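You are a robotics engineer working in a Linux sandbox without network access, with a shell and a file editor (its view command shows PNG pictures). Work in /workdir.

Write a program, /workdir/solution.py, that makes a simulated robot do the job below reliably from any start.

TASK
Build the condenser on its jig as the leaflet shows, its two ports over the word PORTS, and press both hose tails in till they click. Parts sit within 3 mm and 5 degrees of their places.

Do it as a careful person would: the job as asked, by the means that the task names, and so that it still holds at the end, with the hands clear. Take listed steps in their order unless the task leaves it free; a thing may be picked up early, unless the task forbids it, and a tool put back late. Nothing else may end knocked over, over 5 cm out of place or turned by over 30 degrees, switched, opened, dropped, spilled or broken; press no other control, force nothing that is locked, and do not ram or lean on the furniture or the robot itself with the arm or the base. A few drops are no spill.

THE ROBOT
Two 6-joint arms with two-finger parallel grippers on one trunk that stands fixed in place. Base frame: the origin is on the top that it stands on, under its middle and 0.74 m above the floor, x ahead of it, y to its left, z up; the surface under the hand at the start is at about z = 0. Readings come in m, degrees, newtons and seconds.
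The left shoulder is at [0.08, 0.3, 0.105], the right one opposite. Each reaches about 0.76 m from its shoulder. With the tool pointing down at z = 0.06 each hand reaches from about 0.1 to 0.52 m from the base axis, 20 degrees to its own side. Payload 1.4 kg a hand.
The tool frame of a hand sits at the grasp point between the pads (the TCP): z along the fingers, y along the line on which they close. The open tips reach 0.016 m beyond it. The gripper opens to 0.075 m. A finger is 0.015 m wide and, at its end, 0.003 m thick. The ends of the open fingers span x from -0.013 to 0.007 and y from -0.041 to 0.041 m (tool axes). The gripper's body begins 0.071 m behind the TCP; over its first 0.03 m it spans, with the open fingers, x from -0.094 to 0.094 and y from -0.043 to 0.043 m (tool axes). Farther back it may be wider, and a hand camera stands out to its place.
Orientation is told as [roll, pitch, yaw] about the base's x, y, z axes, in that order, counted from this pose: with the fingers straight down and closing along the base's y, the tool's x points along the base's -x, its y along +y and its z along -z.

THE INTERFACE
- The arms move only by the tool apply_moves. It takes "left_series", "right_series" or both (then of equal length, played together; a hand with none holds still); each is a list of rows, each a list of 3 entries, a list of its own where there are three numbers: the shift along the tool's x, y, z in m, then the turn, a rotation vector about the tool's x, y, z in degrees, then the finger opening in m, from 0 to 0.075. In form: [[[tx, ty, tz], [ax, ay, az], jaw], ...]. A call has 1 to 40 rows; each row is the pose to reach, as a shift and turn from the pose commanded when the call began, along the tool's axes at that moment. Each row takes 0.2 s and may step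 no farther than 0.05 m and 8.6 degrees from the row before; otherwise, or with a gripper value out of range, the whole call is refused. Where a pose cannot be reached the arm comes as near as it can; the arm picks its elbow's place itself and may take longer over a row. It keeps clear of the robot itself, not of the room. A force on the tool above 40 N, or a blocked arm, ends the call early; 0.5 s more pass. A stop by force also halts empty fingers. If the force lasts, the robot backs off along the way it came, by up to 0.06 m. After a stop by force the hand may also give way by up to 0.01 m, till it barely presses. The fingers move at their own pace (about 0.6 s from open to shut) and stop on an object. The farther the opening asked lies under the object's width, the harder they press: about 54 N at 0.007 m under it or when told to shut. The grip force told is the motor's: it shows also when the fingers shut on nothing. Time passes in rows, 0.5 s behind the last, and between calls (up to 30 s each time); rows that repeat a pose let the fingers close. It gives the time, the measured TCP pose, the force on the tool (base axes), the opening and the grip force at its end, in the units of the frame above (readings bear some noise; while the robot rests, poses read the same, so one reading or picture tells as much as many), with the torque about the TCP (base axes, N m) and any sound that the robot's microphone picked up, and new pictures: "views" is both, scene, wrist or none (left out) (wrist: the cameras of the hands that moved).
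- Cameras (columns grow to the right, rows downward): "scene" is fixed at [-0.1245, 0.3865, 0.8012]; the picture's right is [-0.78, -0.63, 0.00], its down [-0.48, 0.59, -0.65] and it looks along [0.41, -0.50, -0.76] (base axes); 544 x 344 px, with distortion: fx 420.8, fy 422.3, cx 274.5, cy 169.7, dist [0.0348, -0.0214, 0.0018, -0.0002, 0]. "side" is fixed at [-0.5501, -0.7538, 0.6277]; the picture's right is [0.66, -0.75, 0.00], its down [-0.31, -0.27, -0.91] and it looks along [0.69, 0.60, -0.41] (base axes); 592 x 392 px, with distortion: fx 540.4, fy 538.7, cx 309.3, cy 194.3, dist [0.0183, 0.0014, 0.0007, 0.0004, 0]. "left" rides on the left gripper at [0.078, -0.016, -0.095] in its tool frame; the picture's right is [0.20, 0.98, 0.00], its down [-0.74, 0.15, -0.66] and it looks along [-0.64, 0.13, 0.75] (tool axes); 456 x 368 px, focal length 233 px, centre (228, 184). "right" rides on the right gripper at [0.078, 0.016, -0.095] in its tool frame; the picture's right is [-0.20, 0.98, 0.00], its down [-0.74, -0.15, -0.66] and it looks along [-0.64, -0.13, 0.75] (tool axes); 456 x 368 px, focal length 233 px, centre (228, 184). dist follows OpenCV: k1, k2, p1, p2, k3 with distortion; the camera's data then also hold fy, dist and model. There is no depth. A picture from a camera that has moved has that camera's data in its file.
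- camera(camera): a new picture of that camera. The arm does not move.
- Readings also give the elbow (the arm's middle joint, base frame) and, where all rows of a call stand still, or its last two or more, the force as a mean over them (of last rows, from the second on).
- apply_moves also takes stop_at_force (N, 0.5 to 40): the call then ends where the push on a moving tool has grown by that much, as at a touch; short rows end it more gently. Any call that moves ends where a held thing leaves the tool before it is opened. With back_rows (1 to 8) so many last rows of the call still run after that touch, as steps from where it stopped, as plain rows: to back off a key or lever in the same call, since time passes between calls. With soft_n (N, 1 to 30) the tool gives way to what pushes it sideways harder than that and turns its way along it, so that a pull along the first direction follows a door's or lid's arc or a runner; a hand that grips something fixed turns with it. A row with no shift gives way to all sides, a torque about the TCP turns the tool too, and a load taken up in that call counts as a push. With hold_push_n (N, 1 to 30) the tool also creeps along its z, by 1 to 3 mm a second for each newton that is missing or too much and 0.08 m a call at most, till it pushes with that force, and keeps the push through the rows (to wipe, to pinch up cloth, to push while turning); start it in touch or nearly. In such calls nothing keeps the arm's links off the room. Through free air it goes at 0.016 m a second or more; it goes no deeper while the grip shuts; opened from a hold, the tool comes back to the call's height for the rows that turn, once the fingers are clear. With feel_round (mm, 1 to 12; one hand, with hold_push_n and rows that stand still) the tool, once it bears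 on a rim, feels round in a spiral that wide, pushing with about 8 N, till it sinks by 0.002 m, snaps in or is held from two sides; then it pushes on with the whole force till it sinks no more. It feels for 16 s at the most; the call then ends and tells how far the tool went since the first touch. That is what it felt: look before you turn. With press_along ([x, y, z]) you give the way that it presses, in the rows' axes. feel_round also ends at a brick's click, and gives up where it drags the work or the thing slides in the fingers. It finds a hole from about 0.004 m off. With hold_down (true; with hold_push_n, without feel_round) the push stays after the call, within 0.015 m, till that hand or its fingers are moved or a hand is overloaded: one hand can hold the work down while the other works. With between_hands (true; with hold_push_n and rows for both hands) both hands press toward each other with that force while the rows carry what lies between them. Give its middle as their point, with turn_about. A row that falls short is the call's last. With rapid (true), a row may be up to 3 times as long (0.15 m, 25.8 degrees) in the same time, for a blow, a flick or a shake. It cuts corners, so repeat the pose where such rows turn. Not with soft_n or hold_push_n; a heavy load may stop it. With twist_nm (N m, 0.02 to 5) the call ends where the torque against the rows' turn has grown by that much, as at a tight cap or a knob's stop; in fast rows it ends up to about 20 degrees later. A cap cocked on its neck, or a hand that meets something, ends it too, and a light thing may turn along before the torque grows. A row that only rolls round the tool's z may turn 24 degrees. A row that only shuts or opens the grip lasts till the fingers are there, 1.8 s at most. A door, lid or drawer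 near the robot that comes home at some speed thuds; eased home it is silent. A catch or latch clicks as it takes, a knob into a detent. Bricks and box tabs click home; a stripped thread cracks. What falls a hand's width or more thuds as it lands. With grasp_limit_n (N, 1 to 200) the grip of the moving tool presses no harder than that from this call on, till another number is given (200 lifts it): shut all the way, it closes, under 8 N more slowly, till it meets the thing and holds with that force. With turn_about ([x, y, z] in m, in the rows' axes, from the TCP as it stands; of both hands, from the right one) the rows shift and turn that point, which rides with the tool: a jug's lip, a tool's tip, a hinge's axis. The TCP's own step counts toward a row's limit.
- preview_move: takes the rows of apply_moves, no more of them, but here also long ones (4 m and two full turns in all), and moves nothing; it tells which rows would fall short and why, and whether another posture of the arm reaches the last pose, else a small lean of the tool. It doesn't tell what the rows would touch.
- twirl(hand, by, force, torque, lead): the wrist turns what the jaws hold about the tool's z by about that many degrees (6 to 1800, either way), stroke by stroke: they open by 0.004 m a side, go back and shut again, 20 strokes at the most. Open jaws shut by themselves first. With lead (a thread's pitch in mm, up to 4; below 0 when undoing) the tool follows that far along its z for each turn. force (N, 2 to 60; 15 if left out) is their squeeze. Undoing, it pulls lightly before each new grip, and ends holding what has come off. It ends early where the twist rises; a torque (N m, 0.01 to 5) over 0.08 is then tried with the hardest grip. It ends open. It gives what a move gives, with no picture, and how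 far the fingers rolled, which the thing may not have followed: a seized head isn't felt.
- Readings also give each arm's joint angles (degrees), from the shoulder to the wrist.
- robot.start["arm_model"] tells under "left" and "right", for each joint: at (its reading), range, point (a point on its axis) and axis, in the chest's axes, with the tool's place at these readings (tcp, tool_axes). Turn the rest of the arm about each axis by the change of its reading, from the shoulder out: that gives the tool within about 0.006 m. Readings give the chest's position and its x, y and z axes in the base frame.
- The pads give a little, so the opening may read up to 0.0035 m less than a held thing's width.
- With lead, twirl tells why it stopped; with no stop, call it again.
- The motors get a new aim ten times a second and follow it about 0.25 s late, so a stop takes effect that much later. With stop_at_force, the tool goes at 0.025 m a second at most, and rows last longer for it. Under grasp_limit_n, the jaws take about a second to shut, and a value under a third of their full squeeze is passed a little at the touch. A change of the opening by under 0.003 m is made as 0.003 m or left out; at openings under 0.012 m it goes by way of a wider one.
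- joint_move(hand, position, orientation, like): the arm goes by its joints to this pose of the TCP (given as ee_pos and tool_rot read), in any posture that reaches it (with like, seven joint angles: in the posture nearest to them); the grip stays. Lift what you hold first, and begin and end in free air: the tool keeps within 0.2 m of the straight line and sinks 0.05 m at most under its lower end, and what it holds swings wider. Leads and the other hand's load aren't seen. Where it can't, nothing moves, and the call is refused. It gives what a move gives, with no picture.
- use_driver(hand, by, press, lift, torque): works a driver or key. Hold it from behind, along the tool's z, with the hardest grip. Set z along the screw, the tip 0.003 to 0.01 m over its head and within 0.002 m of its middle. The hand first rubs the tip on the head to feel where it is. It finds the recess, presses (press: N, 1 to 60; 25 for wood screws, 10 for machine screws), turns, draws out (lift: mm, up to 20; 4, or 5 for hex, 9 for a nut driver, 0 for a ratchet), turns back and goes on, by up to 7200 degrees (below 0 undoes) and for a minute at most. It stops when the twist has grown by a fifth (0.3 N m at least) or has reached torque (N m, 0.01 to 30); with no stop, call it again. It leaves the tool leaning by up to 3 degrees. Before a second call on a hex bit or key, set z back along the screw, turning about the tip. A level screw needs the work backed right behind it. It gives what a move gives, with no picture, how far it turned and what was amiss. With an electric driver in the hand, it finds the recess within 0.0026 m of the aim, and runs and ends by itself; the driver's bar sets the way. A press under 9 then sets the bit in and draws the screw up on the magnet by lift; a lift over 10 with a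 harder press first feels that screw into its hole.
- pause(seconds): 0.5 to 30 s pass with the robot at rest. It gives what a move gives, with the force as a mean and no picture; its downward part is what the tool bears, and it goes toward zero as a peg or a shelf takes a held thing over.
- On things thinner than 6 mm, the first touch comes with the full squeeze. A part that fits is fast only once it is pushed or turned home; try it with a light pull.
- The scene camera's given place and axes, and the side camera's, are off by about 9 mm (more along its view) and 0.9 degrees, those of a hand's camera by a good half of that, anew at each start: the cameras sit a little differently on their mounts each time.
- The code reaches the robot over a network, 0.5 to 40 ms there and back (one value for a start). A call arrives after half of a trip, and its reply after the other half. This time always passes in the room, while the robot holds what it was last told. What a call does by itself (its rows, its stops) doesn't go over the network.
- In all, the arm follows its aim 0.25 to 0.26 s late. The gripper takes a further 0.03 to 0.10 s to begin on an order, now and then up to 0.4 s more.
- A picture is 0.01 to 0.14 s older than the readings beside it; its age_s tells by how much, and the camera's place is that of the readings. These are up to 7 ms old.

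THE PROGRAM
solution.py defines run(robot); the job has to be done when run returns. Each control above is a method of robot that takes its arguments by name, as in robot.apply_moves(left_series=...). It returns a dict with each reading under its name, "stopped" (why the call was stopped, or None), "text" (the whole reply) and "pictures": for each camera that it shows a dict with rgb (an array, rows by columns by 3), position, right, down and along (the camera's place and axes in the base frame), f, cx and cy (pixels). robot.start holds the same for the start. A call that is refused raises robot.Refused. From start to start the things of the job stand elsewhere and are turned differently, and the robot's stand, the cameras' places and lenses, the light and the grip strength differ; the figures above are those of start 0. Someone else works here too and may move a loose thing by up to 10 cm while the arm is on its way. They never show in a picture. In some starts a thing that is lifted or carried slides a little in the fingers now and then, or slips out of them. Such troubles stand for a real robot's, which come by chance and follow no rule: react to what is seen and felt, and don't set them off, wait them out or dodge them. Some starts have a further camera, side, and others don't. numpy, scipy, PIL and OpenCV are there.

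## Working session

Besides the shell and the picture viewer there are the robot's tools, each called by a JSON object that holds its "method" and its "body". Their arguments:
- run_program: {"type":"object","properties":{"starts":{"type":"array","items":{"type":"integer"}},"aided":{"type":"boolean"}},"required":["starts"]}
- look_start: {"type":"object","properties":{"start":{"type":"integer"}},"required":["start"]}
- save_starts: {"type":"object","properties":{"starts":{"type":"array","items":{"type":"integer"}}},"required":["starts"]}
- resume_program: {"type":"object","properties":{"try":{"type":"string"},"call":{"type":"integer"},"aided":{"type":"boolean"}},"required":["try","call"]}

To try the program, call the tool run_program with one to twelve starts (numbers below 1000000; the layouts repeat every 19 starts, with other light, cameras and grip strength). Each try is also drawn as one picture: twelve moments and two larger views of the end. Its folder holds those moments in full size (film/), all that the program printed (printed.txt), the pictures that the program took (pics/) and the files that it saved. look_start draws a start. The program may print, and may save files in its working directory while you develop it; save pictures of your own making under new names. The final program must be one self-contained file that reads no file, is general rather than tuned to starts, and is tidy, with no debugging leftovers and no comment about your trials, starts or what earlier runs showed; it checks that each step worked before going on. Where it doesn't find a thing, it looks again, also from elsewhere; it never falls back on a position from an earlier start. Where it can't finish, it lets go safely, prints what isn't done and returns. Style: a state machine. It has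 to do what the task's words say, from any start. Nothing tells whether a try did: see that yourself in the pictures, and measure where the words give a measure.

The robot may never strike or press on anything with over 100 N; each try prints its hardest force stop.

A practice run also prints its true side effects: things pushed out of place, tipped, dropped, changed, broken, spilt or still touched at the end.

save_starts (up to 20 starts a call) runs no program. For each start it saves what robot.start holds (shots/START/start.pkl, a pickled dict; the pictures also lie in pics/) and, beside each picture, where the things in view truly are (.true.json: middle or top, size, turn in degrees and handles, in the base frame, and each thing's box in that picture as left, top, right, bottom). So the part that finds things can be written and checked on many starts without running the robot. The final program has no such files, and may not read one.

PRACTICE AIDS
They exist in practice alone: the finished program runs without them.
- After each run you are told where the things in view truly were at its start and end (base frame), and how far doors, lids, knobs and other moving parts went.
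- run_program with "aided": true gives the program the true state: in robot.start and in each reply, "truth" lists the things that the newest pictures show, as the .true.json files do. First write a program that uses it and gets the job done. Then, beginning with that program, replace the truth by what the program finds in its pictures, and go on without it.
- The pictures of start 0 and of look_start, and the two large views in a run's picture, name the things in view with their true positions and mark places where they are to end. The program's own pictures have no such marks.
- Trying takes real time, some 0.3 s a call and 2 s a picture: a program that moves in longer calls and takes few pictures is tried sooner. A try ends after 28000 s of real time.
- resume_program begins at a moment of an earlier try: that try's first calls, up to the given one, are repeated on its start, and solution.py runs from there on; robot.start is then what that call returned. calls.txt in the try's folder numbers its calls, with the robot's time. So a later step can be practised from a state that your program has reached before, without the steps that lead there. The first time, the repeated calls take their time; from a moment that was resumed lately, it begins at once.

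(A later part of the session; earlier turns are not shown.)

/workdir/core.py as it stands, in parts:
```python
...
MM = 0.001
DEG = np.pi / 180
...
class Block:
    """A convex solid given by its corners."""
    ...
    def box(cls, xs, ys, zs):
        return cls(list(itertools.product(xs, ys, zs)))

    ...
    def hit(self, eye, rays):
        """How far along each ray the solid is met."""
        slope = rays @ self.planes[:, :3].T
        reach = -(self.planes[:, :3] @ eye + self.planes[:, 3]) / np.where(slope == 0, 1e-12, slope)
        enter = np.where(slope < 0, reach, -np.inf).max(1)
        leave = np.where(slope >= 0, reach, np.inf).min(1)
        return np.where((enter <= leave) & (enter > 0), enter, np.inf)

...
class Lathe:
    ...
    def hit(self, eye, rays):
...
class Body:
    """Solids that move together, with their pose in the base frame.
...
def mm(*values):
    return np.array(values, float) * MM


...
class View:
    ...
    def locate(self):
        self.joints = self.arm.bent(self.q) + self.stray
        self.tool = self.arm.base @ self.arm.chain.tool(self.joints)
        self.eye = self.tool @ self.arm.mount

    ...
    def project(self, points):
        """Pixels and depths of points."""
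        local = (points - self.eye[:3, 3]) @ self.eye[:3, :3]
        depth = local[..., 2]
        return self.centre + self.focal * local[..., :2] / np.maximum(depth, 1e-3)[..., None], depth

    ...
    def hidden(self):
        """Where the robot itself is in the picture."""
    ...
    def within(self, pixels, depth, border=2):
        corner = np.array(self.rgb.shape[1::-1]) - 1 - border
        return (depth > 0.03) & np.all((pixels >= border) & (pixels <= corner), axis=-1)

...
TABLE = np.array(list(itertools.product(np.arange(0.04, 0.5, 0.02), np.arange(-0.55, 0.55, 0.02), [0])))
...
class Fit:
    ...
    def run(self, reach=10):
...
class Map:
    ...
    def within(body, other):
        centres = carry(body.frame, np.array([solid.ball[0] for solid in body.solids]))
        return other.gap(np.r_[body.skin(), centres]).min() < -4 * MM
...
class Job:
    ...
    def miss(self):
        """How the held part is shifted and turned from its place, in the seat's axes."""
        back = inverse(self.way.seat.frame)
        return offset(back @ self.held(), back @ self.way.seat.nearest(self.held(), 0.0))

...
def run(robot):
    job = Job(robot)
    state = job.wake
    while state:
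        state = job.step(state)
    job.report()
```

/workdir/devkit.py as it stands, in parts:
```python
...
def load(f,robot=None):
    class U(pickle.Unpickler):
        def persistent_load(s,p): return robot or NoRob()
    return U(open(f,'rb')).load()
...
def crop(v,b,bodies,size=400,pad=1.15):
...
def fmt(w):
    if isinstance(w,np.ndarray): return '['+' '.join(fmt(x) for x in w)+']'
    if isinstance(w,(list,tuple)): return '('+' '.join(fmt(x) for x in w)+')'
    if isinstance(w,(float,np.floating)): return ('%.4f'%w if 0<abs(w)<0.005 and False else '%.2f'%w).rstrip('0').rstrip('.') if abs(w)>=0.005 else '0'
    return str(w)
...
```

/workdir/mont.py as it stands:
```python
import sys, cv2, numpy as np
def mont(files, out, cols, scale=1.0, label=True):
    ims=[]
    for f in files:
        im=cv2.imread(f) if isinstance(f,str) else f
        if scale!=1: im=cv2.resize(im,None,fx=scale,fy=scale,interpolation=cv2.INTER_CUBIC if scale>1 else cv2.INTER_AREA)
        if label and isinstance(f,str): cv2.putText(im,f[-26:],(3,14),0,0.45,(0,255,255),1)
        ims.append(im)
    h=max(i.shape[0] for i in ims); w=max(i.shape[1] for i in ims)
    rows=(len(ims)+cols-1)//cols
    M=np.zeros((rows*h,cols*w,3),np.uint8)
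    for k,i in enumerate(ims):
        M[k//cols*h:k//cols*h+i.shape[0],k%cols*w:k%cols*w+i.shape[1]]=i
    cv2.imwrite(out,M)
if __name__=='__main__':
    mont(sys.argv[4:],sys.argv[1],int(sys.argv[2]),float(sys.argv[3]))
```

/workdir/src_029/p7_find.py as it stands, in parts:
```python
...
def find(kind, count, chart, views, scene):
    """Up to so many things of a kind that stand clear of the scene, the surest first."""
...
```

View /workdir/v/a.png

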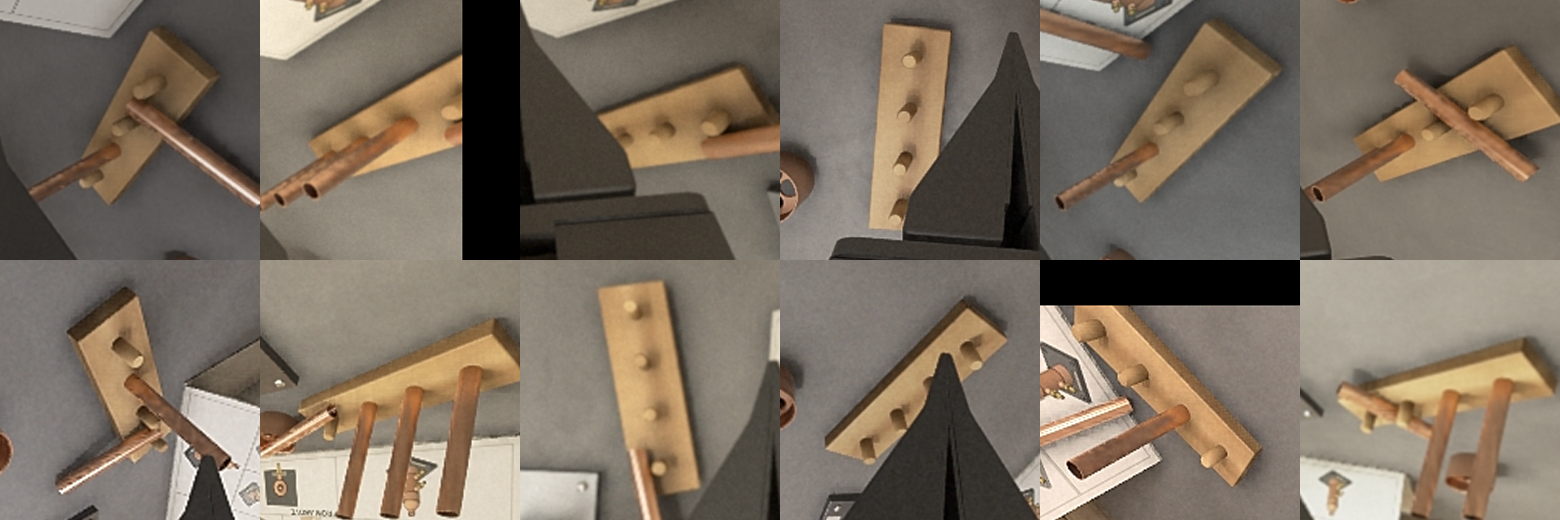

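```bash
cd /workdir && cat > t55.py <<'E'
from devkit import *
import sys,glob
for f in sorted(glob.glob('runs/03[13]_*/st/*_study.pkl')):
    n=int(f.split('/')[-1][:4])
    if n>100: continue
    if int(f.split('start')[1].split('/')[0])%3: continue
    job,name,n=load(f)
    nxt=sorted(glob.glob(f.rsplit('/',1)[0]+'/*_choose.pkl'))[0]
    if int(nxt.split('/')[-1][:4])!=n: continue
    j2=load(nxt)[0]
    res={}
    for v in job.views:
        v.arm=[a for a in j2.arms if a.side==v.arm.side][0]; v.locate()
        rgb=cv2.GaussianBlur(v.rgb.astype(np.float32),(0,0),0.6); tot=rgb.sum(2)+45
        ch=np.dstack([(rgb[...,0]-rgb[...,2])/tot,(rgb[...,0]-2*rgb[...,1]+rgb[...,2])/tot])
        px,d=v.project(TABLE); c,r=px[v.within(px,d)].round().astype(int).T
        t=ch[r,c][v.hidden[r,c]==0]
        if len(t)<20: continue
        ch-=np.r_[np.percentile(t[:,0],35),np.median(t[:,1])]
        P=np.stack(np.meshgrid(np.arange(0,456,4),np.arange(0,368,4)),-1).reshape(-1,2)
        P=P[v.hidden[P[:,1],P[:,0]]==0]
        rays=v.rays(P); H=np.array([b.hit(v.eye[:3,3],rays) for b in j2.room.things])
        k=H.argmin(0); ok=np.isfinite(H.min(0))
        for i,b in enumerate(j2.room.things): res.setdefault(b.kind,[]).append(ch[P[:,1],P[:,0]][ok&(k==i)])
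        res.setdefault('rest',[]).append(ch[P[:,1],P[:,0]][~ok&(ch[P[:,1],P[:,0],0]>0.06)])
    print(f[5:16],' '.join('%s %s'%(k[:4],(np.percentile(np.concatenate(x)[:,1],[15,50,85])*1000).round().astype(int)) for k,x in res.items() if k in('tube','jacket','collar','tail','board','rest','leaflet')))
E
python3 t55.py
```

```text
031_start27 leaf [-10  -7  -3] boar [-11  -5   2] tube [24 37 50] jack [29 40 69] coll [27 39 78] tail [-56 -42 -17] rest [-8 -2  3]
031_start30 leaf [-7 -4  0] boar [-21 -10  -3] tube [25 35 45] jack [27 35 69] coll [26 37 72] tail [-63 -49 -27] rest [-11  -5  -1]
031_start33 leaf [-9 -6 -4] boar [-15  -9  -3] tube [22 36 52] jack [25 34 67] coll [26 36 74] tail [-63 -49 -17] rest [-8 -4  0]
031_start36 leaf [-8 -3  5] boar [-36  -8   2] tube [27 40 51] jack [29 40 82] coll [28 40 80] tail [-58 -42 -24] rest [-18 -10   0]
033_start21 leaf [-10  -6  -2] boar [-15  -8  -1] tube [25 38 49] jack [28 36 69] coll [23 38 75] tail [-57 -43 -21] rest [-9 -4  1]
033_start24 leaf [-10  -8  -4] boar [-16 -11  -3] tube [23 36 49] jack [24 33 61] coll [23 34 73] tail [-64 -50 -27] rest [-12  -6  -1]
033_start48 leaf [-8 -1  3] boar [-32 -15  -1] tube [25 37 49] jack [31 39 58] coll [27 38 75] tail [-61 -48 -22] rest [-16 -10  -3]
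```

```bash
cd /workdir && sed -n '235,299p;344,407p' runs/033_start22/log.txt | grep -v route | cut -c1-170
```

```text
a tube right (108 -48) 7.6 True
> reach 305 1152
  seen [0.7 91] [-2.56 -4.09 -1.82 0.08 -0.06 -0.41]
  seen [0.52 34] [-0.24 1.4 1.62 0.03 -0.03 0.36]
  seen [0.5 24] [0.01 0.03 -1.17 -0.02 0.02 0.08]
> take 321 1179
  width 14.9
> bring 323 1185
  grip 0.22 [-0.81 0.09 -0.04 -0.09 -0.3 0.1] 
  place 2.1
  grip 0.31 [1.65 0.31 -0.87 -0.27 0.3 0.26] 
> insert 328 1211
  fall 24
  grip 0.52 [-0.63 1.45 2.55 -0.7 0.9 -0.02] 
  held ([0.37 36] [0.73 101]) (0.32 0.63 0.24 0.24) [0.13 2.54 2.73 -1.45 1.28 -0.03] 
  miss [3.52 4.2 71.73 1.39 0.14 0]
  grip 0.39 [-0.17 0.08 1.23 -0.17 0.85 0.42] 
  held ([0.22 33] [0.54 113]) (0.34 0.64 0.48 0.26) [0.03 0.4 1.33 -0.17 0.91 0.23] 
  miss [-1.01 1.35 67.77 0.04 1 0]
  grip 0.37 [0 0.32 0.26 -0.19 0.53 0.13] 
  held ([0.17 32] [0.53 113]) (0.37 0.55 0.51 0.26) [-0.29 0.67 1.06 -0.27 0.87 0.16] 
  miss [-0.73 1.56 67.6 0.66 0.7 0]
  grip 0.38 [0.77 0.25 -0.72 -0.17 -0.63 0.17] 
  held ([0.21 32] [0.53 112]) (0.38 0.61 0.51 0.22) [0.02 0.14 -0.07 -0.03 -0.14 -0.1] 
  miss [0.21 0 69.48 0.09 -0.13 0]
  grip 0.38 [0.98 -0.12 -0.94 0.05 -0.82 0.02] 
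  held ([0.24 33] [0.51 117]) (0.33 0.68 0.41 0.23) [0.73 -0.34 -0.91 0.2 -0.69 -0.17] 
  miss [0.67 0.75 64.43 0.08 -0.77 0]
  stir 53 0.98 -> [-5.99 0.36 60.55 -0.34 1.47 0] [0.1 0.5 2.6]
  grip 0.38 [-0.24 0.34 0.46 -0.32 0.32 0.46] 
  held ([0.16 32] [0.54 117]) (0.36 0.61 0.46 0.25) [-0.36 0.53 0.97 -0.24 0.57 0.4] 
  miss [-0.55 1.05 62.98 -0.04 0.44 0]
  grip 0.39 [0.81 0.35 -0.32 -0.06 -0.22 -0.23] 
  held ([0.19 32] [0.53 118]) (0.36 0.66 0.44 0.22) [0.42 0.24 -0.34 -0.08 0.23 -0.29] 
  miss [-0.4 -1.01 64.52 0.18 0.29 0]
  stir 53 2.47 -> [-3.4 -1.37 59.83 -0.61 1.26 0] [0.2 -0.1 2.6]
  grip 0.33 [5.89 0.83 4.93 -0.28 2.51 -0.67] 
  held ([0.37 35] [0.45 68]) (0.37 0.36 0.48 0.58) [5.22 -0.36 3.61 0.05 2.06 -0.44] 
  miss [-5.57 0.67 65.73 0.61 1.71 0]
  grip 0.38 [-0.23 1.08 0.04 -0.01 -0.49 -1.1] 
  held ([0.46 38] [0.51 68]) (0.37 0.42 0.52 0.57) [-0.01 0.56 -0.24 -0.04 -0.45 -0.71] 
  miss [1.66 0.76 64.48 0.43 -0.85 0]
  stir 53 2.47 -> [-6.55 0.49 61.27 -0.51 1.84 0] [-0.8 0.1 2.8]
  grip 0.4 [0.76 0.5 1.01 -0.05 0.56 -0.46] 
  held ([0.46 38] [0.56 69]) (0.37 0.39 0.55 0.6) [1.07 0.06 0.47 0.02 0.52 -0.28] 
  miss [-0.99 0.89 64.13 0.2 0.43 0]
  grip 0.41 [-0.12 0.86 0.73 -0.3 0.19 -0.29] 
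  held ([0.49 41] [0.55 70]) (0.37 0.4 0.54 0.59) [0.3 0.48 0.46 -0.17 0.27 -0.17] 
  miss [0.4 -0.38 63.76 0.47 -0.06 0]
  stir 53 3.46 -> [1.61 -1.55 51.82 -0.4 -0.25 0] [0.2 0.6 -0.1]
  stir 39.82 1 -> [0.4 -4.12 39.4 -0.76 0.03 0] [-0.2 -0.4 0.6]
  stir 27.4 1 -> [0.32 -6.28 27.42 -1.31 0.04 0] [0.4 0.2 0.1]
  stir 23 1 -> [0.3 -5.13 22.75 -1.3 0.24 0] [0 1.2 -0.1]
> release 380 1380
  withdraw [0 0 1] 16 24.82
> verify 382 1383
  in seat ((0.21 -1) (0.19 4) (0.16 12) (0.13 20) (0.09 25))
  seated 0.21 [0.26 0.13 -0.57 -0.35 0.96 0]
a tube left (108 58) 7.7 True
> reach 441 1634
  seen [0.42 71] [-3.21 3.89 1.99 -0.08 -0.03 0.71]
  seen [0.57 119] [-0.35 -0.55 -0.18 -0.07 0.02 1.5]
  seen [0.56 124] [0.41 -0.03 -1.4 -0.04 -0.12 -0.41]
> take 451 1668
  width 14.9
> bring 453 1673
  grip 0.44 [1.87 0.05 -1.21 0.05 0.06 0.1] 
  place 2.1
  grip 0.54 [-6.07 1.15 7.4 -0.66 -1.39 -0.09] MOVED
  place 0.7
  grip 0.51 [-4.96 0.12 6.11 -0.14 -1.88 -0.12] MOVED
  place 0.3
  grip 0.47 [-1.3 -0.05 1.34 -0.16 -0.55 -0.27] 
> insert 463 1699
  fall 0
  grip 0.34 [-0.27 -0.92 0.09 -0.32 1.62 -1.1] 
  held ([0.52 103] [0.28 146]) (0.33 0.49 0.37 0.47) [-0.05 -1.01 -0.19 -0.43 1.43 -1.23] 
  miss [4.6 -1.93 69.96 -1.08 -2.17 0]
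  grip 0.39 [0.64 0.1 -0.71 0.01 0.94 0.09] 
  held ([0.53 105] [0.38 147]) (0.32 0.49 0.3 0.48) [1.03 0.02 -1.21 0.09 0.87 0.16] 
  miss [-1.04 0.07 69.92 -0.11 -0.55 0]
  grip 0.38 [-0.9 -0.18 0.85 -0.16 -0.15 -0.35] 
  held ([0.56 103] [0.36 144]) (0.33 0.5 0.31 0.41) [-0.49 -0.19 0.55 0 -0.25 -0.18] 
  miss [-0.46 1.53 70.29 0.32 0.4 0]
  grip 0.39 [-0.22 -0.07 0.15 -0.1 0.27 -0.18] 
  held ([0.57 102] [0.37 148]) (0.34 0.5 0.31 0.42) [0.01 -0.06 -0.18 0 0.15 -0.05] 
  miss [0.42 0.07 67.47 -0.21 -0.05 0]
  grip 0.37 [-0.35 0.15 0.44 -0.15 0.05 -0.08] 
  held ([0.52 102] [0.36 145]) (0.33 0.5 0.31 0.43) [-0.05 0.1 -0.01 -0.03 0.03 0.03] 
  miss [-0.59 -0.5 68.75 -0.05 0.14 0]
  grip 0.4 [-0.08 -0.11 0 0.07 0.2 0] 
  held ([0.52 104] [0.39 143]) (0.34 0.49 0.32 0.43) [0.06 -0.12 -0.11 0.08 0.1 0.03] 
  miss [-1.75 1.95 66.77 0.38 0.29 0]
  stir 53 0.98 -> [-3.76 5.74 61.85 1.48 0.76 0] [-0.5 -1 2.9]
  grip 0.4 [-0.77 -0.03 0.71 -0.15 0.09 -0.22] 
  held ([0.56 104] [0.39 140]) (0.37 0.47 0.31 0.41) [-0.79 0 0.79 -0.05 -0.04 -0.11] 
  miss [-1.72 -1.04 63.75 -0.13 -0.03 0]
  stir 53 2.47 -> [-5.42 5.82 61.95 1.4 0.73 0] [0.2 -0.6 1.5]
  grip 0.34 [-0.4 0.49 -0.49 0.74 0.86 1.29] 
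  held ([0.38 104] [0.4 91]) (0.38 0.6 0.46 0.7) [-0.23 0.28 -0.48 0.33 0.54 0.72] 
  miss [-0.81 0.57 64.79 -0.48 0.02 0]
  grip 0.36 [-0.18 0.2 0.05 -0.02 0.29 0.12] 
  held ([0.43 104] [0.39 87]) (0.39 0.6 0.51 0.68) [0.28 0.2 -0.49 0.08 0.44 0.27] 
  miss [1.35 -1.73 63 -0.68 -0.3 0]
  stir 53 2.47 -> [1.73 -0.26 49.41 -0.11 -0.15 0] [0.3 1.2 -1]
  stir 37.41 1 -> [2.35 -0.92 33.92 -0.66 -0.32 0] [0.3 -1 0.3]
  stir 21.92 1 -> [2.36 -0.91 19.41 -0.51 -0.31 0] [0.1 -0.3 0.9]
  stir 7.41 1 -> [2.76 -1.21 4.95 -0.55 -0.27 0] [-0.3 0.1 1]
  stir -1 1 -> [4.19 -0.71 -6.11 -0.73 -0.51 0] [-1.3 2.3 -0.4]
> release 515 1848
  withdraw [-0.71 0.71 0] 24 25
> verify 517 1852
  in seat ((0.38 -3))
  seated 0.38 [-4.74 2.93 -3.12 -0.55 -0.3 0]
```

```bash
cd /workdir && ls runs/033_start22/fit/*.jpg | awk -F/ '{print $4}' | tr '\n' ' ' | grep -o '0[345][0-9][0-9]_[0-9]*' | tr '\n' ' '; cat t25.py
```

```text
0305_132 0305_133 0331_134 0331_135 0331_136 0331_137 0331_138 0331_139 0331_140 0331_141 0336_142 0336_143 0336_144 0336_145 0336_146 0336_147 0336_148 0336_149 0339_150 0339_151 0339_152 0339_153 0339_154 0339_155 0339_156 0339_157 0342_158 0342_159 0342_160 0342_161 0342_162 0342_163 0342_164 0342_165 0347_166 0347_167 0347_168 0347_169 0347_170 0347_171 0347_172 0347_173 0352_174 0352_175 0352_176 0352_177 0352_178 0352_179 0352_180 0352_181 0355_182 0355_183 0355_184 0355_185 0355_186 0355_187 0355_188 0355_189 0362_190 0362_191 0362_192 0362_193 0362_194 0362_195 0362_196 0362_197 0367_198 0367_199 0367_200 0367_201 0367_202 0367_203 0367_204 0367_205 0372_206 0372_207 0372_208 0372_209 0372_210 0372_211 0372_212 0372_213 0376_214 0376_215 0376_216 0376_217 0376_218 0376_219 0376_220 0376_221 0386_222 0386_223 0386_224 0386_225 0386_226 0466_227 0466_228 0466_229 0466_230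 0466_231 0466_232 0466_233 0466_234 0472_235 0472_236 0472_237 0472_238 0472_239 0472_240 0472_241 0472_242 0477_243 0477_244 0477_245 0477_246 0477_247 0477_248 0477_249 0477_250 0483_251 0483_252 0483_253 0483_254 0483_255 0483_256 0483_257 0483_258 0488_259 0488_260 0488_261 0488_262 0488_263 0488_264 0488_265 0488_266 0494_267 0494_268 0494_269 0494_270 0494_271 0494_272 0494_273 0494_274 0501_275 0501_276 0501_277 0501_278 0501_279 0501_280 0501_281 0501_282 0507_283 0507_284 0507_285 0507_286 0507_287 0507_288 0507_289 0507_290 0510_291 0510_292 0510_293 0510_294 0510_295 0510_296 0510_297 0510_298 0521_299 0542_300 0542_301 0542_302 0542_303 0542_304 0542_305 0542_306 0542_307 0542_308 0542_309 0542_310 0542_311 0542_312 0547_313 0547_314 0547_315 0547_316 0547_317 0547_318 0547_319 0547_320 0547_321 0547_322 0547_323 0547_324 0547_325 0555_326 0555_327 0555_328 0555_329 0555_330 0555_331 0555_332 0555_333 0555_334 0555_335 0555_336 0555_337 0555_338 0559_339 0559_340 0559_341 0559_342 0559_343 0559_344 0559_345 0559_346 0559_347 0559_348 0559_349 0559_350 0559_351 0565_352 0565_353 0565_354 0565_355 0565_356 0565_357 0565_358 0565_359 0565_360 0565_361 0565_362 0565_363 0565_364 0571_365 0571_366 0571_367 0571_368 0571_369 0571_370 0571_371 0571_372 0571_373 0571_374 0571_375 0571_376 0571_377 0578_378 0578_379 0578_380 0578_381 0578_382 0578_383 0578_384 0578_385 0578_386 0578_387 0578_388 0578_389 0578_390 0586_391 0586_392 0586_393 0586_394 0586_395 0586_396 0586_397 0586_398 0586_399 0586_400 0586_401 0586_402 0586_403 0592_404 0592_405 0592_406 0592_407 0592_408 0592_409 0592_410 0592_411 0592_412 0592_413 0592_414 0592_415 0592_416 0599_417 0599_418 0599_419 0599_420 0599_421 0599_422 0599_423 0599_424 0599_425 0599_426 0599_427 0599_428 0599_429 from devkit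 import *
# zoom of a fit: t25.py fitfile [body index] [size]
fit,a=load(sys.argv[1]); k=int(sys.argv[2]) if len(sys.argv)>2 else 0; pad=float(sys.argv[3]) if len(sys.argv)>3 else 2
fit.run(*a); b=fit.bodies[k]
cv2.imwrite('v/a.png',np.vstack([np.hstack([crop(v,b,B,600,pad) for v in fit.views]) for B in ([],fit.bodies)]))
```

```bash
cd /workdir && cat > t56.py <<'E'
from devkit import *
# zooms of fits round the first loose body's lower end
ims=[]
for f in sys.argv[1:]:
    fit,a=load(f); fit.run(*a); b=fit.bodies[0]
    probe=Body('p',[Block.box(mm(-35,35),mm(-35,35),mm(-35,35))],b.frame)
    ims.append(np.hstack([crop(v,probe,B,380,1.0) for v in fit.views for B in ([],fit.bodies)]))
cv2.imwrite('v/a.png',np.vstack(ims))
E
d=runs/033_start22/fit; python3 t56.py $d/0352_181.pkl $d/0376_221.pkl $d/0510_298.pkl
```

```text
(no output)
```

View /workdir/v/a.png

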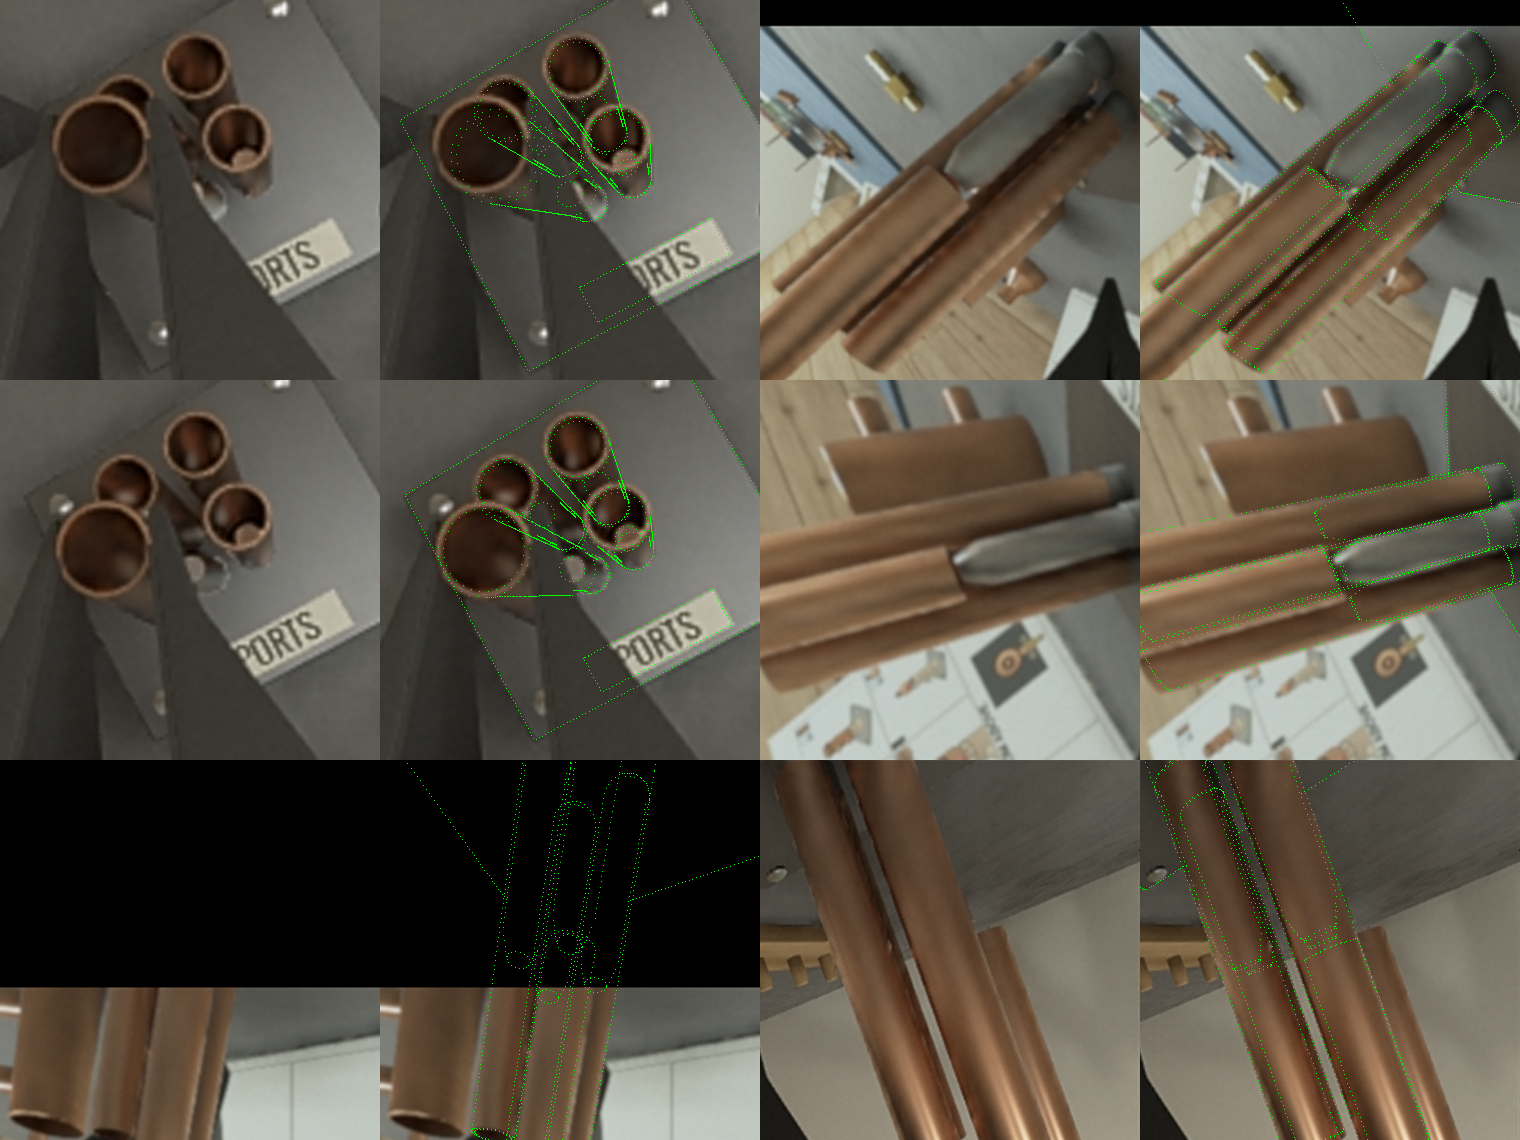

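```bash
cd /workdir && awk '/injected drop jacket/{f=1} f' runs/033_start21/log.txt | grep -vE "route|withdraw|^  grip|^  held|standing|pegs" | cut -c1-200 | head -90
```

```text
!! injected drop jacket [322.15 -230.57 66.15] [-0.02 -0.34 0.94]
** trouble: the jacket has slipped out of the fingers
> recover 507 1901
> survey 507 1902
> study 560 2017
fallen jacket ((0.46 [324.77 -193.68 42.51] [-0.82 0.57 0.01]) (0.49 [324.75 -193.65 27.04] [-0.82 0.57 0]) (0.49 [324.75 -193.67 27.04] [-0.82 0.57 0]) (0.49 [324.72 -193.76 46.6] [-0.82 0.57 0]) (0.
fallen tail ((0.3 [238.53 -226.94 9.53] [-1 -0.03 0]) (0.31 [238.6 -226.76 9.53] [-1 -0.04 0]) (0.17 [214.65 -226.79 9.53] [1 -0.01 0]) (0.2 [214.63 -227.23 9.53] [1 0 0]))
  in seat ((0.06 0) (0.04 6) (0.07 14) (0.08 17) (0.05 22) (0.05 29) (0.03 37) (0.04 42))
found ((board 0.62) (cone 0.6) (collar 0.43) (tail 0.42) (jacket 0.17) (tail 0.42))
> choose 560 2142
the jacket left (99 -60) 7.9 True
> reach 560 2143
  seen [0.14 215] [3.94 3.09 -0.16 -0.03 -0.06 -2.6]
** trouble: the jacket is not where it was
> recover 563 2166
> survey 564 2168
> study 622 2285
fallen jacket ((0.44 [324.62 -192.97 42.35] [-0.82 0.57 0.01]) (0.47 [324.65 -192.96 42.31] [-0.82 0.57 0.01]) (0.47 [324.69 -192.89 42.3] [-0.83 0.56 0.01]) (0.47 [324.66 -192.91 42.29] [-0.82 0.57 0
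fallen tail ((0.33 [338.99 -329.64 9.53] [-0.99 -0.16 0]) (0.32 [338.79 -329.51 9.53] [-0.99 -0.16 0]) (0.22 [315.18 -333.42 9.53] [0.98 0.17 0]) (0.2 [315.02 -332.84 9.53] [0.97 0.25 0]) (0.28 [238.1
  in seat ((0.07 -1) (0.06 5) (0.06 13) (0.08 15) (0.04 20) (0.03 28) (0.01 37) (0.02 43))
found ((board 0.67) (cone 0.62) (collar 0.46) (jacket 0.2) (tail 0.41) (tail 0.38))
> choose 622 2373
the jacket right (99 90) 5.5 False
> reach 622 2375
  seen [0.36 163] [-5.94 3.32 1.3 0.01 -0.01 -0.62]
  seen [0.34 206] [-1.24 2.3 0.41 -0.04 -0.06 -0.24]
  seen [0.22 304] [0.59 2.29 2.28 0.01 0 -0.46]
> take 634 2414
  width 0
** trouble: the jacket is not in the fingers
> recover 636 2417
> survey 637 2420
> study 692 2547
fallen jacket ((0.52 [315.77 -211.27 40.28] [-0.45 0.88 0.16]) (0.52 [315.78 -211.28 43.01] [-0.45 0.88 0.16]) (0.52 [315.79 -211.28 43.21] [-0.45 0.88 0.16]) (0.51 [315.79 -211.27 42.96] [-0.45 0.88 
  in seat ((0.08 0) (0.07 7) (0.07 9) (0.08 17) (0.05 22) (0.04 28) (0.05 35) (0.04 40))
found ((board 0.66) (cone 0.6) (collar 0.44) (tail 0.42) (tail 0.41) (jacket 0.13))
> choose 692 2668
the jacket right (80 60) 1.3 False
> reach 692 2672
  seen [0.76 141] [-3.54 1.17 -5.67 0.04 0.02 -1.62]
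  seen [0.75 137] [0.89 -0.14 -0.2 0.06 0.03 -0.17]
  seen [0.62 195] [2.48 2.1 -0.12 -0.95 -0.49 0.14]
> take 703 2710
  width 53.6
> put_down 705 2716
  put down [0.43 -0.44 0] [0 0 1] 0.47 0
> choose 715 2807
the jacket right (94 40) 1.2 True
> reach 715 2810
  seen [0.48 178] [-0.18 1.99 -0.2 -0.05 -0.07 0.31]
  seen [0.43 304] [-0.02 -0.53 0.21 0.18 0.05 0.4]
  seen [0.48 387] [-0.2 0.15 -0.2 0.34 0.14 0.36]
> take 723 2825
  width 53.6
> bring 725 2830
  place 0.6
  place 0.6
> insert 732 2854
  fall 0
  miss [6.07 10.9 116.84 2.76 -1.46 -4.59]
  miss [0.02 -0.32 121.28 -0.09 0.19 0.59]
  miss [-0.05 0.52 120.45 0.17 0.12 0.81]
  miss [-1.02 -0.91 117.61 -0.37 0.15 1.26]
  miss [0.65 -0.5 116.53 -0.06 -0.23 0.79]
  miss [0.68 -0.21 116.55 -0.14 -0.2 -0.48]
  stir 106 0.98 -> [0.28 0.33 104.61 0.25 -0.1 -0.12] [0 0.3 -2]
  stir 92.61 1 -> [-1.04 0.4 91.39 0.26 0.13 -0.2] [0.4 -0.8 -1]
  stir 79.39 1 -> [0.64 0.13 78.04 0.22 -0.16 -0.15] [0.7 0 -1.7]
  stir 66.04 1 -> [0.69 -0.69 65.93 0.09 -0.19 0.07] [0.9 0 -0.9]
  stir 53.93 1 -> [-0.16 -0.82 55.02 0.13 -0.12 -0.06] [0.3 -0.1 -2]
  stir 43.02 1 -> [-0.47 -1.52 42.5 0.14 -0.1 -0.16] [1.2 -0.2 -1.3]
  stir 30.5 1 -> [-0.27 -0.97 29.13 0.26 -0.1 -0.01] [-0.7 0.6 -2.6]
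  stir 19 1 -> [0.08 -0.69 15.98 0.35 -0.36 -0.19] [-0.4 0.1 -2.9]
  miss [0.29 -2.19 16.88 0.22 -0.13 1.63]
  miss [-1.59 0.58 17.24 0.13 0.38 0.7]
  miss [-0.62 0.86 18.96 -0.17 0.13 0.91]
  miss [0.25 0.57 17.73 0.33 0.17 1.2]
  stir 7 0.98 -> [-0.61 0.85 6 0.25 0.02 -0.16] [-0.5 0.5 -3.5]
  stir -1 1 -> [0.06 0.35 0.28 0.12 0 0] [0.2 -0.2 0.3]
> release 785 2985
> verify 787 2989
  in seat ((0.26 0) (0.14 3))
  seated 0.26 [0.84 0.36 -0.2 0.16 -0.42 0.13]
> choose 789 2993
> choose 789 2993
the lower hose tail right (7 -48) 2.7 True
> reach 789 2999
  seen [0.61 122] [-0.32 -0.61 1.7 0 0.02 0.09]
  seen [0.64 130] [-0.34 -0.62 0.6 0.02 0.08 0.01]
  seen [0.67 94] [-0.16 0.41 0.48 0 -0.07 -0.19]
```

```bash
cd /workdir && awk '/injected drop tail/{f=1} f' runs/033_start22/log.txt | grep -vE "route|withdraw|^  grip|standing|pegs" | cut -c1-200 | head -64; echo; sed -n '280,293p' runs/033_start38/log.txt | cut -c1-200; grep -n "362" runs/033_start38/calls.txt | head -3 | cut -c1-300; python3 - <<'E'
import pickle
L=pickle.load(open('/workdir/runs/033_start38/calls.pkl','rb'))
t=L[361][2]['text']; print(t[t.find('chest axes'):][:600]); print(t[:100])
E
```

```text
!! injected drop tail [254.34 -225.15 102] [-0.92 -0.38 -0.02]
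** trouble: the tail has slipped out of the fingers
> recover 920 3204
> survey 921 3206
> study 973 3302
found ((board 0.65) (cone 0.61) (collar 0.45) (tail 0.42))
> choose 973 3314
the upper hose tail left (7 90) 3 True
> reach 973 3316
  seen [0.49 134] [0.86 0.65 0.92 0.05 -0.01 -0.03]
  seen [0.48 190] [0.64 1.39 2.55 0.03 -0.2 0.11]
> take 983 3335
  width 20.5
> bring 985 3339
  place 0.6
> insert 990 3352
  fall 0
  held ([0.37 159] [0.44 107]) (0.38 0.3 0.3 0.28 0.07 0.22 0.51 0.51) [2.25 -0.1 -2.82 -0.29 -0.76 0.52] [0.61 0.18 0.32 -0.12 0.44 0.42]
  miss [8.56 -5.42 29.25 0.6 -0.63 0]
  held ([0.38 156] [0.46 126]) (0.38 0.31 0.31 0.23 0.09 0.3 0.48 0.48) [-0.07 0.09 0.3 0.25 -0.17 0.29] [0.54 0.12 0.19 -0.17 0.51 0.37]
  miss [-0.26 -0.35 19.06 -0.01 0.06 0]
  held ([0.4 141] [0.49 107]) (0.38 0.28 0.31 0.2 0.09 0.35 0.48 0.46) [-0.13 0.01 0.18 0.05 0.02 -0.02] [0.51 0.18 -0.01 -0.05 0.59 0.35]
  miss [-2.25 -0.58 13.2 -0.48 0.06 0]
  stir 4.3 0.98 -> [0.5 1.27 9.43 1.19 -0.01 0] [-0.3 0.6 -0.4]
  held ([0.39 141] [0.47 111]) (0.39 0.33 0.3 0.22 0.11 0.39 0.48 0.48) [0.22 0.02 -0.14 0.32 0.05 -0.01] [0.01 -0.07 -0.31 -0.07 0.65 0.31]
  miss [-1.22 -0.38 13.75 -0.17 0.09 0]
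  held ([0.37 144] [0.43 119]) (0.38 0.3 0.3 0.2 0.12 0.4 0.47 0.47) [-0.24 0 0.17 -0.25 -0.01 0.11] [0.04 -0.08 -0.22 -0.03 0.59 0.32]
  miss [0.85 0.06 15.74 0.03 0.14 0]
  stir 4.3 2.47 -> [-0.42 1.73 9.85 0.81 -0.04 0] [-0.9 0.2 0.6]
  held ([0.4 151] [0.47 99]) (0.32 0.35 0.35 0.4 0.09 0.48 0.49 0.46) [0.16 -0.15 -0.57 0.37 -0.18 -0.38] [-0.09 0.06 -0.6 0 0.6 1.26]
  miss [-2.26 -1.56 16.69 1.01 -0.13 0]
  held ([0.39 134] [0.13 116]) (0.18 0.38 0.39 0.31 0.26 0.45 0.38 0.23) [-0.62 0.11 0.7 -0.37 -0.68 0.27] [-0.19 -0.03 -0.28 0.01 0.52 2.11]
  miss [-4.84 5.87 20.23 2.21 0 0]
  held ([0.41 139] [0.47 75]) (0.34 0.31 0.3 0.44 0.06 0.45 0.44 0.46) [2.17 -0.13 -3.38 -1.22 -0.61 -0.82] [0.29 -0.13 -0.5 -0.02 0.63 -2.09]
  miss [1.13 -0.94 12.22 -5.8 -0.31 0]
  held ([0.38 141] [0.38 107]) (0.32 0.36 0.29 0.27 0.08 0.42 0.41 0.42) [2.9 -0.11 -3.64 0.56 1.1 0.21] [0.25 0.1 -0.35 -0.09 0.59 -2.27]
  miss [1.01 -1.22 14.65 -0.81 0.59 0]
  stir 4.3 2.47 -> [-0.13 0.78 4.07 -0.12 0 0] [0 -0.9 -1.2]
> press 1038 3563
  stir 0 1 -> [-0.23 0.79 3.26 0.47 -0.09 0] [-0.9 -0.1 -1.4]
  push 6 [-5 0.3 -0.4] [-3.26 -0.69 -6.38 -2.7 0.79 0] False
  push 9 [-8.1 0.1 -1.1] [-3.08 -0.76 -7.73 -3.07 0.79 0] False
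  push 12 [-10.7 -1.1 0.1] [-3.29 -0.69 -8.18 -3.15 0.89 0] False
  push 15 [-12.7 -1.5 -0.5] [-3.29 -1.2 -8.96 -3.45 0.89 0] False
!! drive 1044 stopped in row 4 (left hand): the arm was blocked; the commanded pose is now the measured one time_s: 2190.1 left_ee_pos: [0.3003, -0.1408, 0.106] left_tool_rot: [77.2, -1.7, 178.4] left
  push 18 [-3 -0.4 0] [0.07 0.55 0.99 -0.64 -0.4 0] False
** trouble: the upper hose tail does not click
> recover 1045 3585
> bring 1047 3608
  place 0.7
> insert 1051 3624
  fall 0
  held ([0.37 149] [0.46 115]) (0.42 0.36 0.38 0.29 0.02 0.49 0.28 0.48) [-0.99 0.73 0.83 -2.41 -1.57 -0.28] [-0.64 -0.03 0.48 -0.3 -0.97 -3.15]
  miss [-15.52 1.26 9.74 -3.15 0.76 0]
  held ([0.37 158] [0.43 112]) (0.4 0.31 0.41 0.4 0.05 0.56 0.48 0.47) [1.56 0.16 -2.48 -1.04 0.53 -0.19] [-0.15 -0.22 0.86 -0.24 -1.66 -4.37]
  miss [-14.36 -0.53 8.93 -3.15 1.71 0]
  held ([0.36 158] [0.47 111]) (0.41 0.3 0.42 0.38 0.06 0.57 0.5 0.48) [0.15 -0.07 -0.26 -0.13 -0.08 0.04] [0.03 -0.4 1.13 0.27 -2.22 -4.55]
  miss [-14.19 -2.34 10.56 -0.91 1.74 0]
  held ([0.41 157] [0.34 87]) (0.32 0.34 0.38 0.39 0.08 0.44 0.34 0.51) [-0.54 0.27 1.09 -1.66 0.14 -0.45] [0.14 -0.54 1.04 0.27 -2.4 -4.2]
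  miss [30.6 -3.14 27.05 1.66 -4.93 0]
  held ([0.4 153] [0.4 87]) (0.36 0.4 0.41 0.41 0.1 0.47 0.37 0.42) [0.19 -0.15 -0.38 0.77 -0.12 0.16] [0.8 -0.34 0.94 0.22 -0.48 -3.7]
  miss [24.78 -0.04 23.36 1.52 -0.78 0]
  stir 4.3 0.98 -> [26.75 0.52 8.25 0.16 -3.25 0] [0.2 0.9 -0.2]
  held ([0.41 144] [0.21 97]) (0.23 0.41 0.41 0.39 0.15 0.44 0.36 0.22) [-0.52 0.19 0.86 0.76 -0.25 -0.03] [0.44 -0.15 0.5 0.04 0.03 -3.5]

found ((board 0.59) (jacket 0.49) (cone 0.46) (collar 0.43) (tail 0.4) (collar 0.26) (tail 0.36) (tube 0.27))
> choose 356 1311
> choose 356 1311
the lower collar right (22 -33) 3.8 True
> reach 356 1312
  route 1 2
  seen [0.24 369] [-1.2 -2.78 3.5 -0.26 0.37 36.97]
  route 1 1
  seen [0.03 476] [-0.15 -0.73 0.39 -0.02 -0.04 0.19]
** trouble: the collar is not where it was
> recover 361 1342
  withdraw [-0.58 -0.58 0.58] 120 57.96
!! drive 362 None time_s: 835.6 left_ee_pos: [0.3773, 0.2997, 0.2396] left_tool_rot: [-0.4, -29.9, 0.6] left_force: [-0.3, -0.1, 0.5] left_wrist_torque: [-0.01, 0.0, -0.02] left_grip_width: 0.0 left_f
** trouble: the right arm was stopped
362:362 835.6 s apply_moves
chest axes: [[1.0, 0.0, 0.0], [0.0, 1.0, 0.0], [0.0, 0.0, 1.0]]
time_s: 835.6
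left_ee_pos: [0.3773, 0.2997, 0.2396]
left_tool_rot: [-0.4, -29.9, 0.6]
left_force: [-
```

```bash
cd /workdir && cat > t57.py <<'E'
from devkit import *
import glob
for f in sorted(glob.glob('runs/033_start22/st/10[345]*'))+sorted(glob.glob('runs/033_start38/st/03[67]*'))+sorted(glob.glob('runs/033_start38/st/04[0-3]*')):
    job,name,n=load(f)
    print(f[9:],[fmt((a.command-a.q)/DEG) for a in job.arms], fmt(job.miss()/np.repeat([MM,DEG],3)) if job.way and job.way.arm.load else '')
D=[]
for f in glob.glob('runs/031*/st/*_[ctrvs][haeu][okalr]*.pkl'):
    if 'study' in f or 'release' in f: continue
    job,name,n=load(f)
    D+=[(a.command-a.q)/DEG for a in job.arms]
D=np.abs(D); print(len(D),np.percentile(D,[50,90,99,100],axis=0))
import pickle
L=pickle.load(open('/workdir/runs/033_start22/calls.pkl','rb'))
for k in range(1042,1051):
    o=L[k][2]; print(k+1,o['left_ee_pos'],o['left_tool_rot'],o['left_force'],o['stopped'],L[k][1].get('left_series',[[0]])[-1], [l for l in o['text'].split('\n') if not l.startswith(('left','right','time','chest'))])
L=pickle.load(open('/workdir/runs/033_start38/calls.pkl','rb'))
print([l for l in L[361][2]['text'].split('\n') if not l.startswith(('left','right_j','time','chest'))])
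E
python3 t57.py
```

```text
start22/st/1038_press.pkl ['[0.15 -0.2 0.13 0.06 0.15 -0.22]', '[-0.22 0.23 -0.35 0.09 -0.54 -0.16]'] [-0.13 0.78 4.07 -0.12 0 0]
start22/st/1045_recover.pkl ['[0.15 -0.2 0.13 0.06 0.15 -0.22]', '[-0.13 0.08 0.53 -0.74 -0.74 0]'] [-0.99 2.5 -2.24 -3 0.67 0]
start22/st/1047_bring.pkl ['[-0.1 0.15 -0.46 0.3 0.6 0.17]', '[0.86 -1.97 1.56 0.44 -4.23 0.92]'] [-0.9 -3.53 6.14 -5 1.95 0]
start22/st/1051_insert.pkl ['[-0.1 0.15 -0.46 0.3 0.6 0.17]', '[0.25 0.53 1.21 1.85 -3.5 0.88]'] [-16.22 0.37 13.26 -3.64 3.12 0]
start38/st/0361_recover.pkl ['[0.62 -9.27 15.54 -4.98 -1.85 -1.14]', '[-0.36 0.57 -0.9 -0.05 -0.08 -0.66]'] 
start38/st/0362_recover.pkl ['[0 0 0 0 0 0]', '[-0.36 0.57 -0.9 -0.05 -0.08 -0.66]'] 
start38/st/0362_survey.pkl ['[0 0 0 0 0 0]', '[-0.36 0.57 -0.9 -0.05 -0.08 -0.66]'] 
start38/st/0413_choose.pkl ['[-1.35 -0.45 0.36 -0.52 -0.86 -1]', '[-0.31 0.75 -0.98 0.84 -0.37 -0.62]'] 
start38/st/0413_reach.pkl ['[-1.35 -0.45 0.36 -0.52 -0.86 -1]', '[-0.31 0.75 -0.98 0.84 -0.37 -0.62]'] 
start38/st/0413_study.pkl ['[-1.35 -0.45 0.36 -0.52 -0.86 -1]', '[-0.31 0.75 -0.98 0.84 -0.37 -0.62]'] 
start38/st/0424_take.pkl ['[-1.12 -0.15 -0.07 -0.38 -0.85 -0.8]', '[0.19 -0.47 0.45 -0.32 0.39 0.4]'] 
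start38/st/0426_bring.pkl ['[-1.12 -0.15 -0.07 -0.38 -0.85 -0.8]', '[-0.1 -0.56 -0.57 0.56 0.02 0.1]'] [187.61 -131.61 35.26 -0.64 0.92 7.29]
start38/st/0432_recover.pkl ['[-1.12 -0.15 -0.07 -0.38 -0.85 -0.8]', '[0.36 -0.11 -0.17 -0.04 0.4 -0.14]'] 
start38/st/0433_survey.pkl ['[-1.12 -0.15 -0.07 -0.38 -0.85 -0.8]', '[-0.01 -0.6 -0.57 0.41 0.39 0.01]'] 
1094 [[0.18 0.59 0.5  0.44 0.36 0.32]
 [0.39 0.99 0.83 0.95 0.7  0.66]
 [0.67 1.37 1.37 1.63 1.26 1.32]
 [0.79 1.69 1.86 2.2  2.11 1.69]]
1043 [0.3096, -0.1397, 0.109] [77.4, -0.4, -178.8] [-12.7, -1.5, -0.5] None [[0.019341790512129975, 0.002565879250972486, -0.005453465494112603], [-0.2932442634760159, 4.218184563647134, 0.22625588022030613], 0.0] []
1044 [0.3003, -0.1408, 0.106] [77.2, -1.7, 178.4] [-3.0, -0.4, 0.0] stopped in row 4 (left hand): the arm was blocked; the commanded pose is now the measured one [[0.019470002731285296, 0.002465718116506338, -0.005092629802738974], [-0.2824202186547058, 4.222082337021823, 0.19466824942284752], 0.0] ['stops so far: 1', 'stopped in row 4 (left hand): the arm was blocked; the commanded pose is now the measured one']
1045 [0.3009, -0.1441, 0.107] [76.9, -0.6, -179.5] [-2.4, 1.4, -0.6] None [[-0.001343916913614851, 0.0002633086869395229, 0.0021657287118209273], [0.04837364824689688, 1.6973906122035112, 0.6480822882189532], 0.0] ['stops so far: 1']
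1046 [0.2924, -0.1378, 0.1064] [76.9, 0.7, -177.5] [3.5, -3.9, -1.6] None [[-0.029249103400437737, 0.003022420321851932, -0.005375544285118411], [-0.3168521329412477, -2.2005382863450467, 0.03912924025742065], 0.0] ['stops so far: 1']
1047 [0.2918, -0.1379, 0.1061] [76.9, 0.7, -177.5] [3.9, -3.2, -0.5] None [0] ['stops so far: 1']
1048 [0.2917, -0.1379, 0.1061] [76.9, 0.7, -177.5] [3.3, -1.8, -1.0] None [[0.0, 0.0, 0.0], [0.0, 0.0, 0.0], 0.0] ['stops so far: 1']
1049 [0.2844, -0.1385, 0.1233] [81.6, -0.1, -176.6] [0.9, -0.2, -0.7] None [[0.0016395508662804814, 0.019607255448080313, -0.004961490118637127], [-5.297479075024751, 2.619797327407881, -0.2514019187580878], 0.0] ['stops so far: 1']
1050 [0.2842, -0.1381, 0.1232] [81.7, 0.0, -176.6] [0.0, -1.1, -0.7] None [[0.0, 0.0, 0.0], [0.0, 0.0, 0.0], 0.0] ['stops so far: 1']
1051 [0.2851, -0.1402, 0.1155] [85.5, 2.1, -176.1] [0.4, 0.1, 2.2] None [[-0.004373700656044477, -0.03832453557243677, 0.0046417472106699], [0.7515668396758388, -0.7476732744103045, -0.803062923200021], 0.0] ['stops so far: 1']
['right_ee_pos: [0.1501, 0.1401, 0.0648]', 'right_tool_rot: [2.5, 31.3, -3.7]', 'right_force: [-1.3, -1.7, -1.0]', 'right_wrist_torque: [0.02, 0.0, -0.02]', 'right_grip_width: 0.0748', 'right_finger_force: 0.0', 'right_elbow: [0.167, -0.0882, 0.255]', 'right hand out of reach, approached as far as the arm can: row 1 (row 1: joint 4 at its end (1 is at the shoulder); short by 0.02 m and 1.0 degrees)', "right joints allow a turn about the tool's z of: [50.0, 0.0]"]
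```

```bash
cd /workdir && python3 - <<'E'
import pickle,glob,re,collections
L=pickle.load(open('/workdir/runs/033_start38/calls.pkl','rb'))
for k in range(356,362):
    o=L[k][2]; print(k+1,o['right_ee_pos'],o['right_tool_rot'],o['right_force'],o['right_joint angles'],len(L[k][1].get('right_series',[])),[l[:300] for l in o['text'].split('\n') if not l.startswith(('left_','right_','time','chest'))])
C=collections.Counter()
for f in glob.glob('/workdir/runs/03[013]*/calls.pkl'):
    for n,kw,o in pickle.load(open(f,'rb')):
        for l in o['text'].split('\n'):
            if not l.startswith(('left_','right_','time','chest')): C[re.sub(r'-?[\d.]+','#',l)[:170]]+=1
for l,c in C.most_common(30): print(c,l)
E
```

```text
357 [0.2535, 0.0637, 0.2029] [24.1, -3.2, -2.3] [-0.6, 0.0, -0.8] [52.4, 18.0, 0.0, 69.7, 70.6, 78.8, 56.2] 16 ["right joints allow a turn about the tool's z of: [60.0, -180.0]"]
358 [0.1462, 0.1287, 0.1047] [2.3, 31.4, -9.9] [-1.6, -2.5, -0.3] [62.7, 45.7, 0.0, 56.4, 85.7, 59.4, 71.1] 10 ["right joints allow a turn about the tool's z of: [40.0, -10.0]"]
359 [0.1462, 0.1288, 0.1048] [2.4, 31.4, -9.9] [0.3, -1.2, -1.3] [62.7, 45.7, 0.0, 56.4, 85.7, 59.4, 71.1] 1 ["right joints allow a turn about the tool's z of: [40.0, -10.0]"]
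360 [0.1442, 0.1317, 0.065] [1.6, 32.6, -4.0] [-1.1, -1.8, 0.1] [63.3, 53.3, 0.0, 52.6, 86.3, 59.5, 64.5] 3 ["right joints allow a turn about the tool's z of: [50.0, -10.0]"]
361 [0.1441, 0.1317, 0.065] [1.6, 32.6, -4.0] [-0.6, -2.8, -0.5] [63.3, 53.3, 0.0, 52.6, 86.3, 59.5, 64.5] 1 ["right joints allow a turn about the tool's z of: [50.0, -10.0]"]
362 [0.1501, 0.1401, 0.0648] [2.5, 31.3, -3.7] [-1.3, -1.7, -1.0] [63.3, 55.5, 0.0, 47.9, 87.5, 60.3, 64.8] 14 ['right hand out of reach, approached as far as the arm can: row 1 (row 1: joint 4 at its end (1 is at the shoulder); short by 0.02 m and 1.0 degrees)', "right joints allow a turn about the tool's z of: [50.0, 0.0]"]
11830 right joints allow a turn about the tool's z of: [#, #]
9014 left joints allow a turn about the tool's z of: [#, #]
939 stops so far: #
330 stops so far: #, the hardest at # N
45 heard: snap
14 heard: thud
4 stopped in row # (left hand): the held thing left the tool; the commanded pose is now the measured one
4 stopped in row # (right hand): the held thing left the tool; the commanded pose is now the measured one
2 heard: thud, thud
2 stopped in row # (left hand): the arm was blocked; the commanded pose is now the measured one
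2 stopped in row # (right hand): the arm was blocked; the commanded pose is now the measured one
1 right hand out of reach, approached as far as the arm can: row # (row #: joint # at its end (# is at the shoulder); short by # m and # degrees)
1 stopped in row # (left hand): the force on the tool passed its limit at # N (the readings are from after the stop); the commanded pose is now the measured one
```

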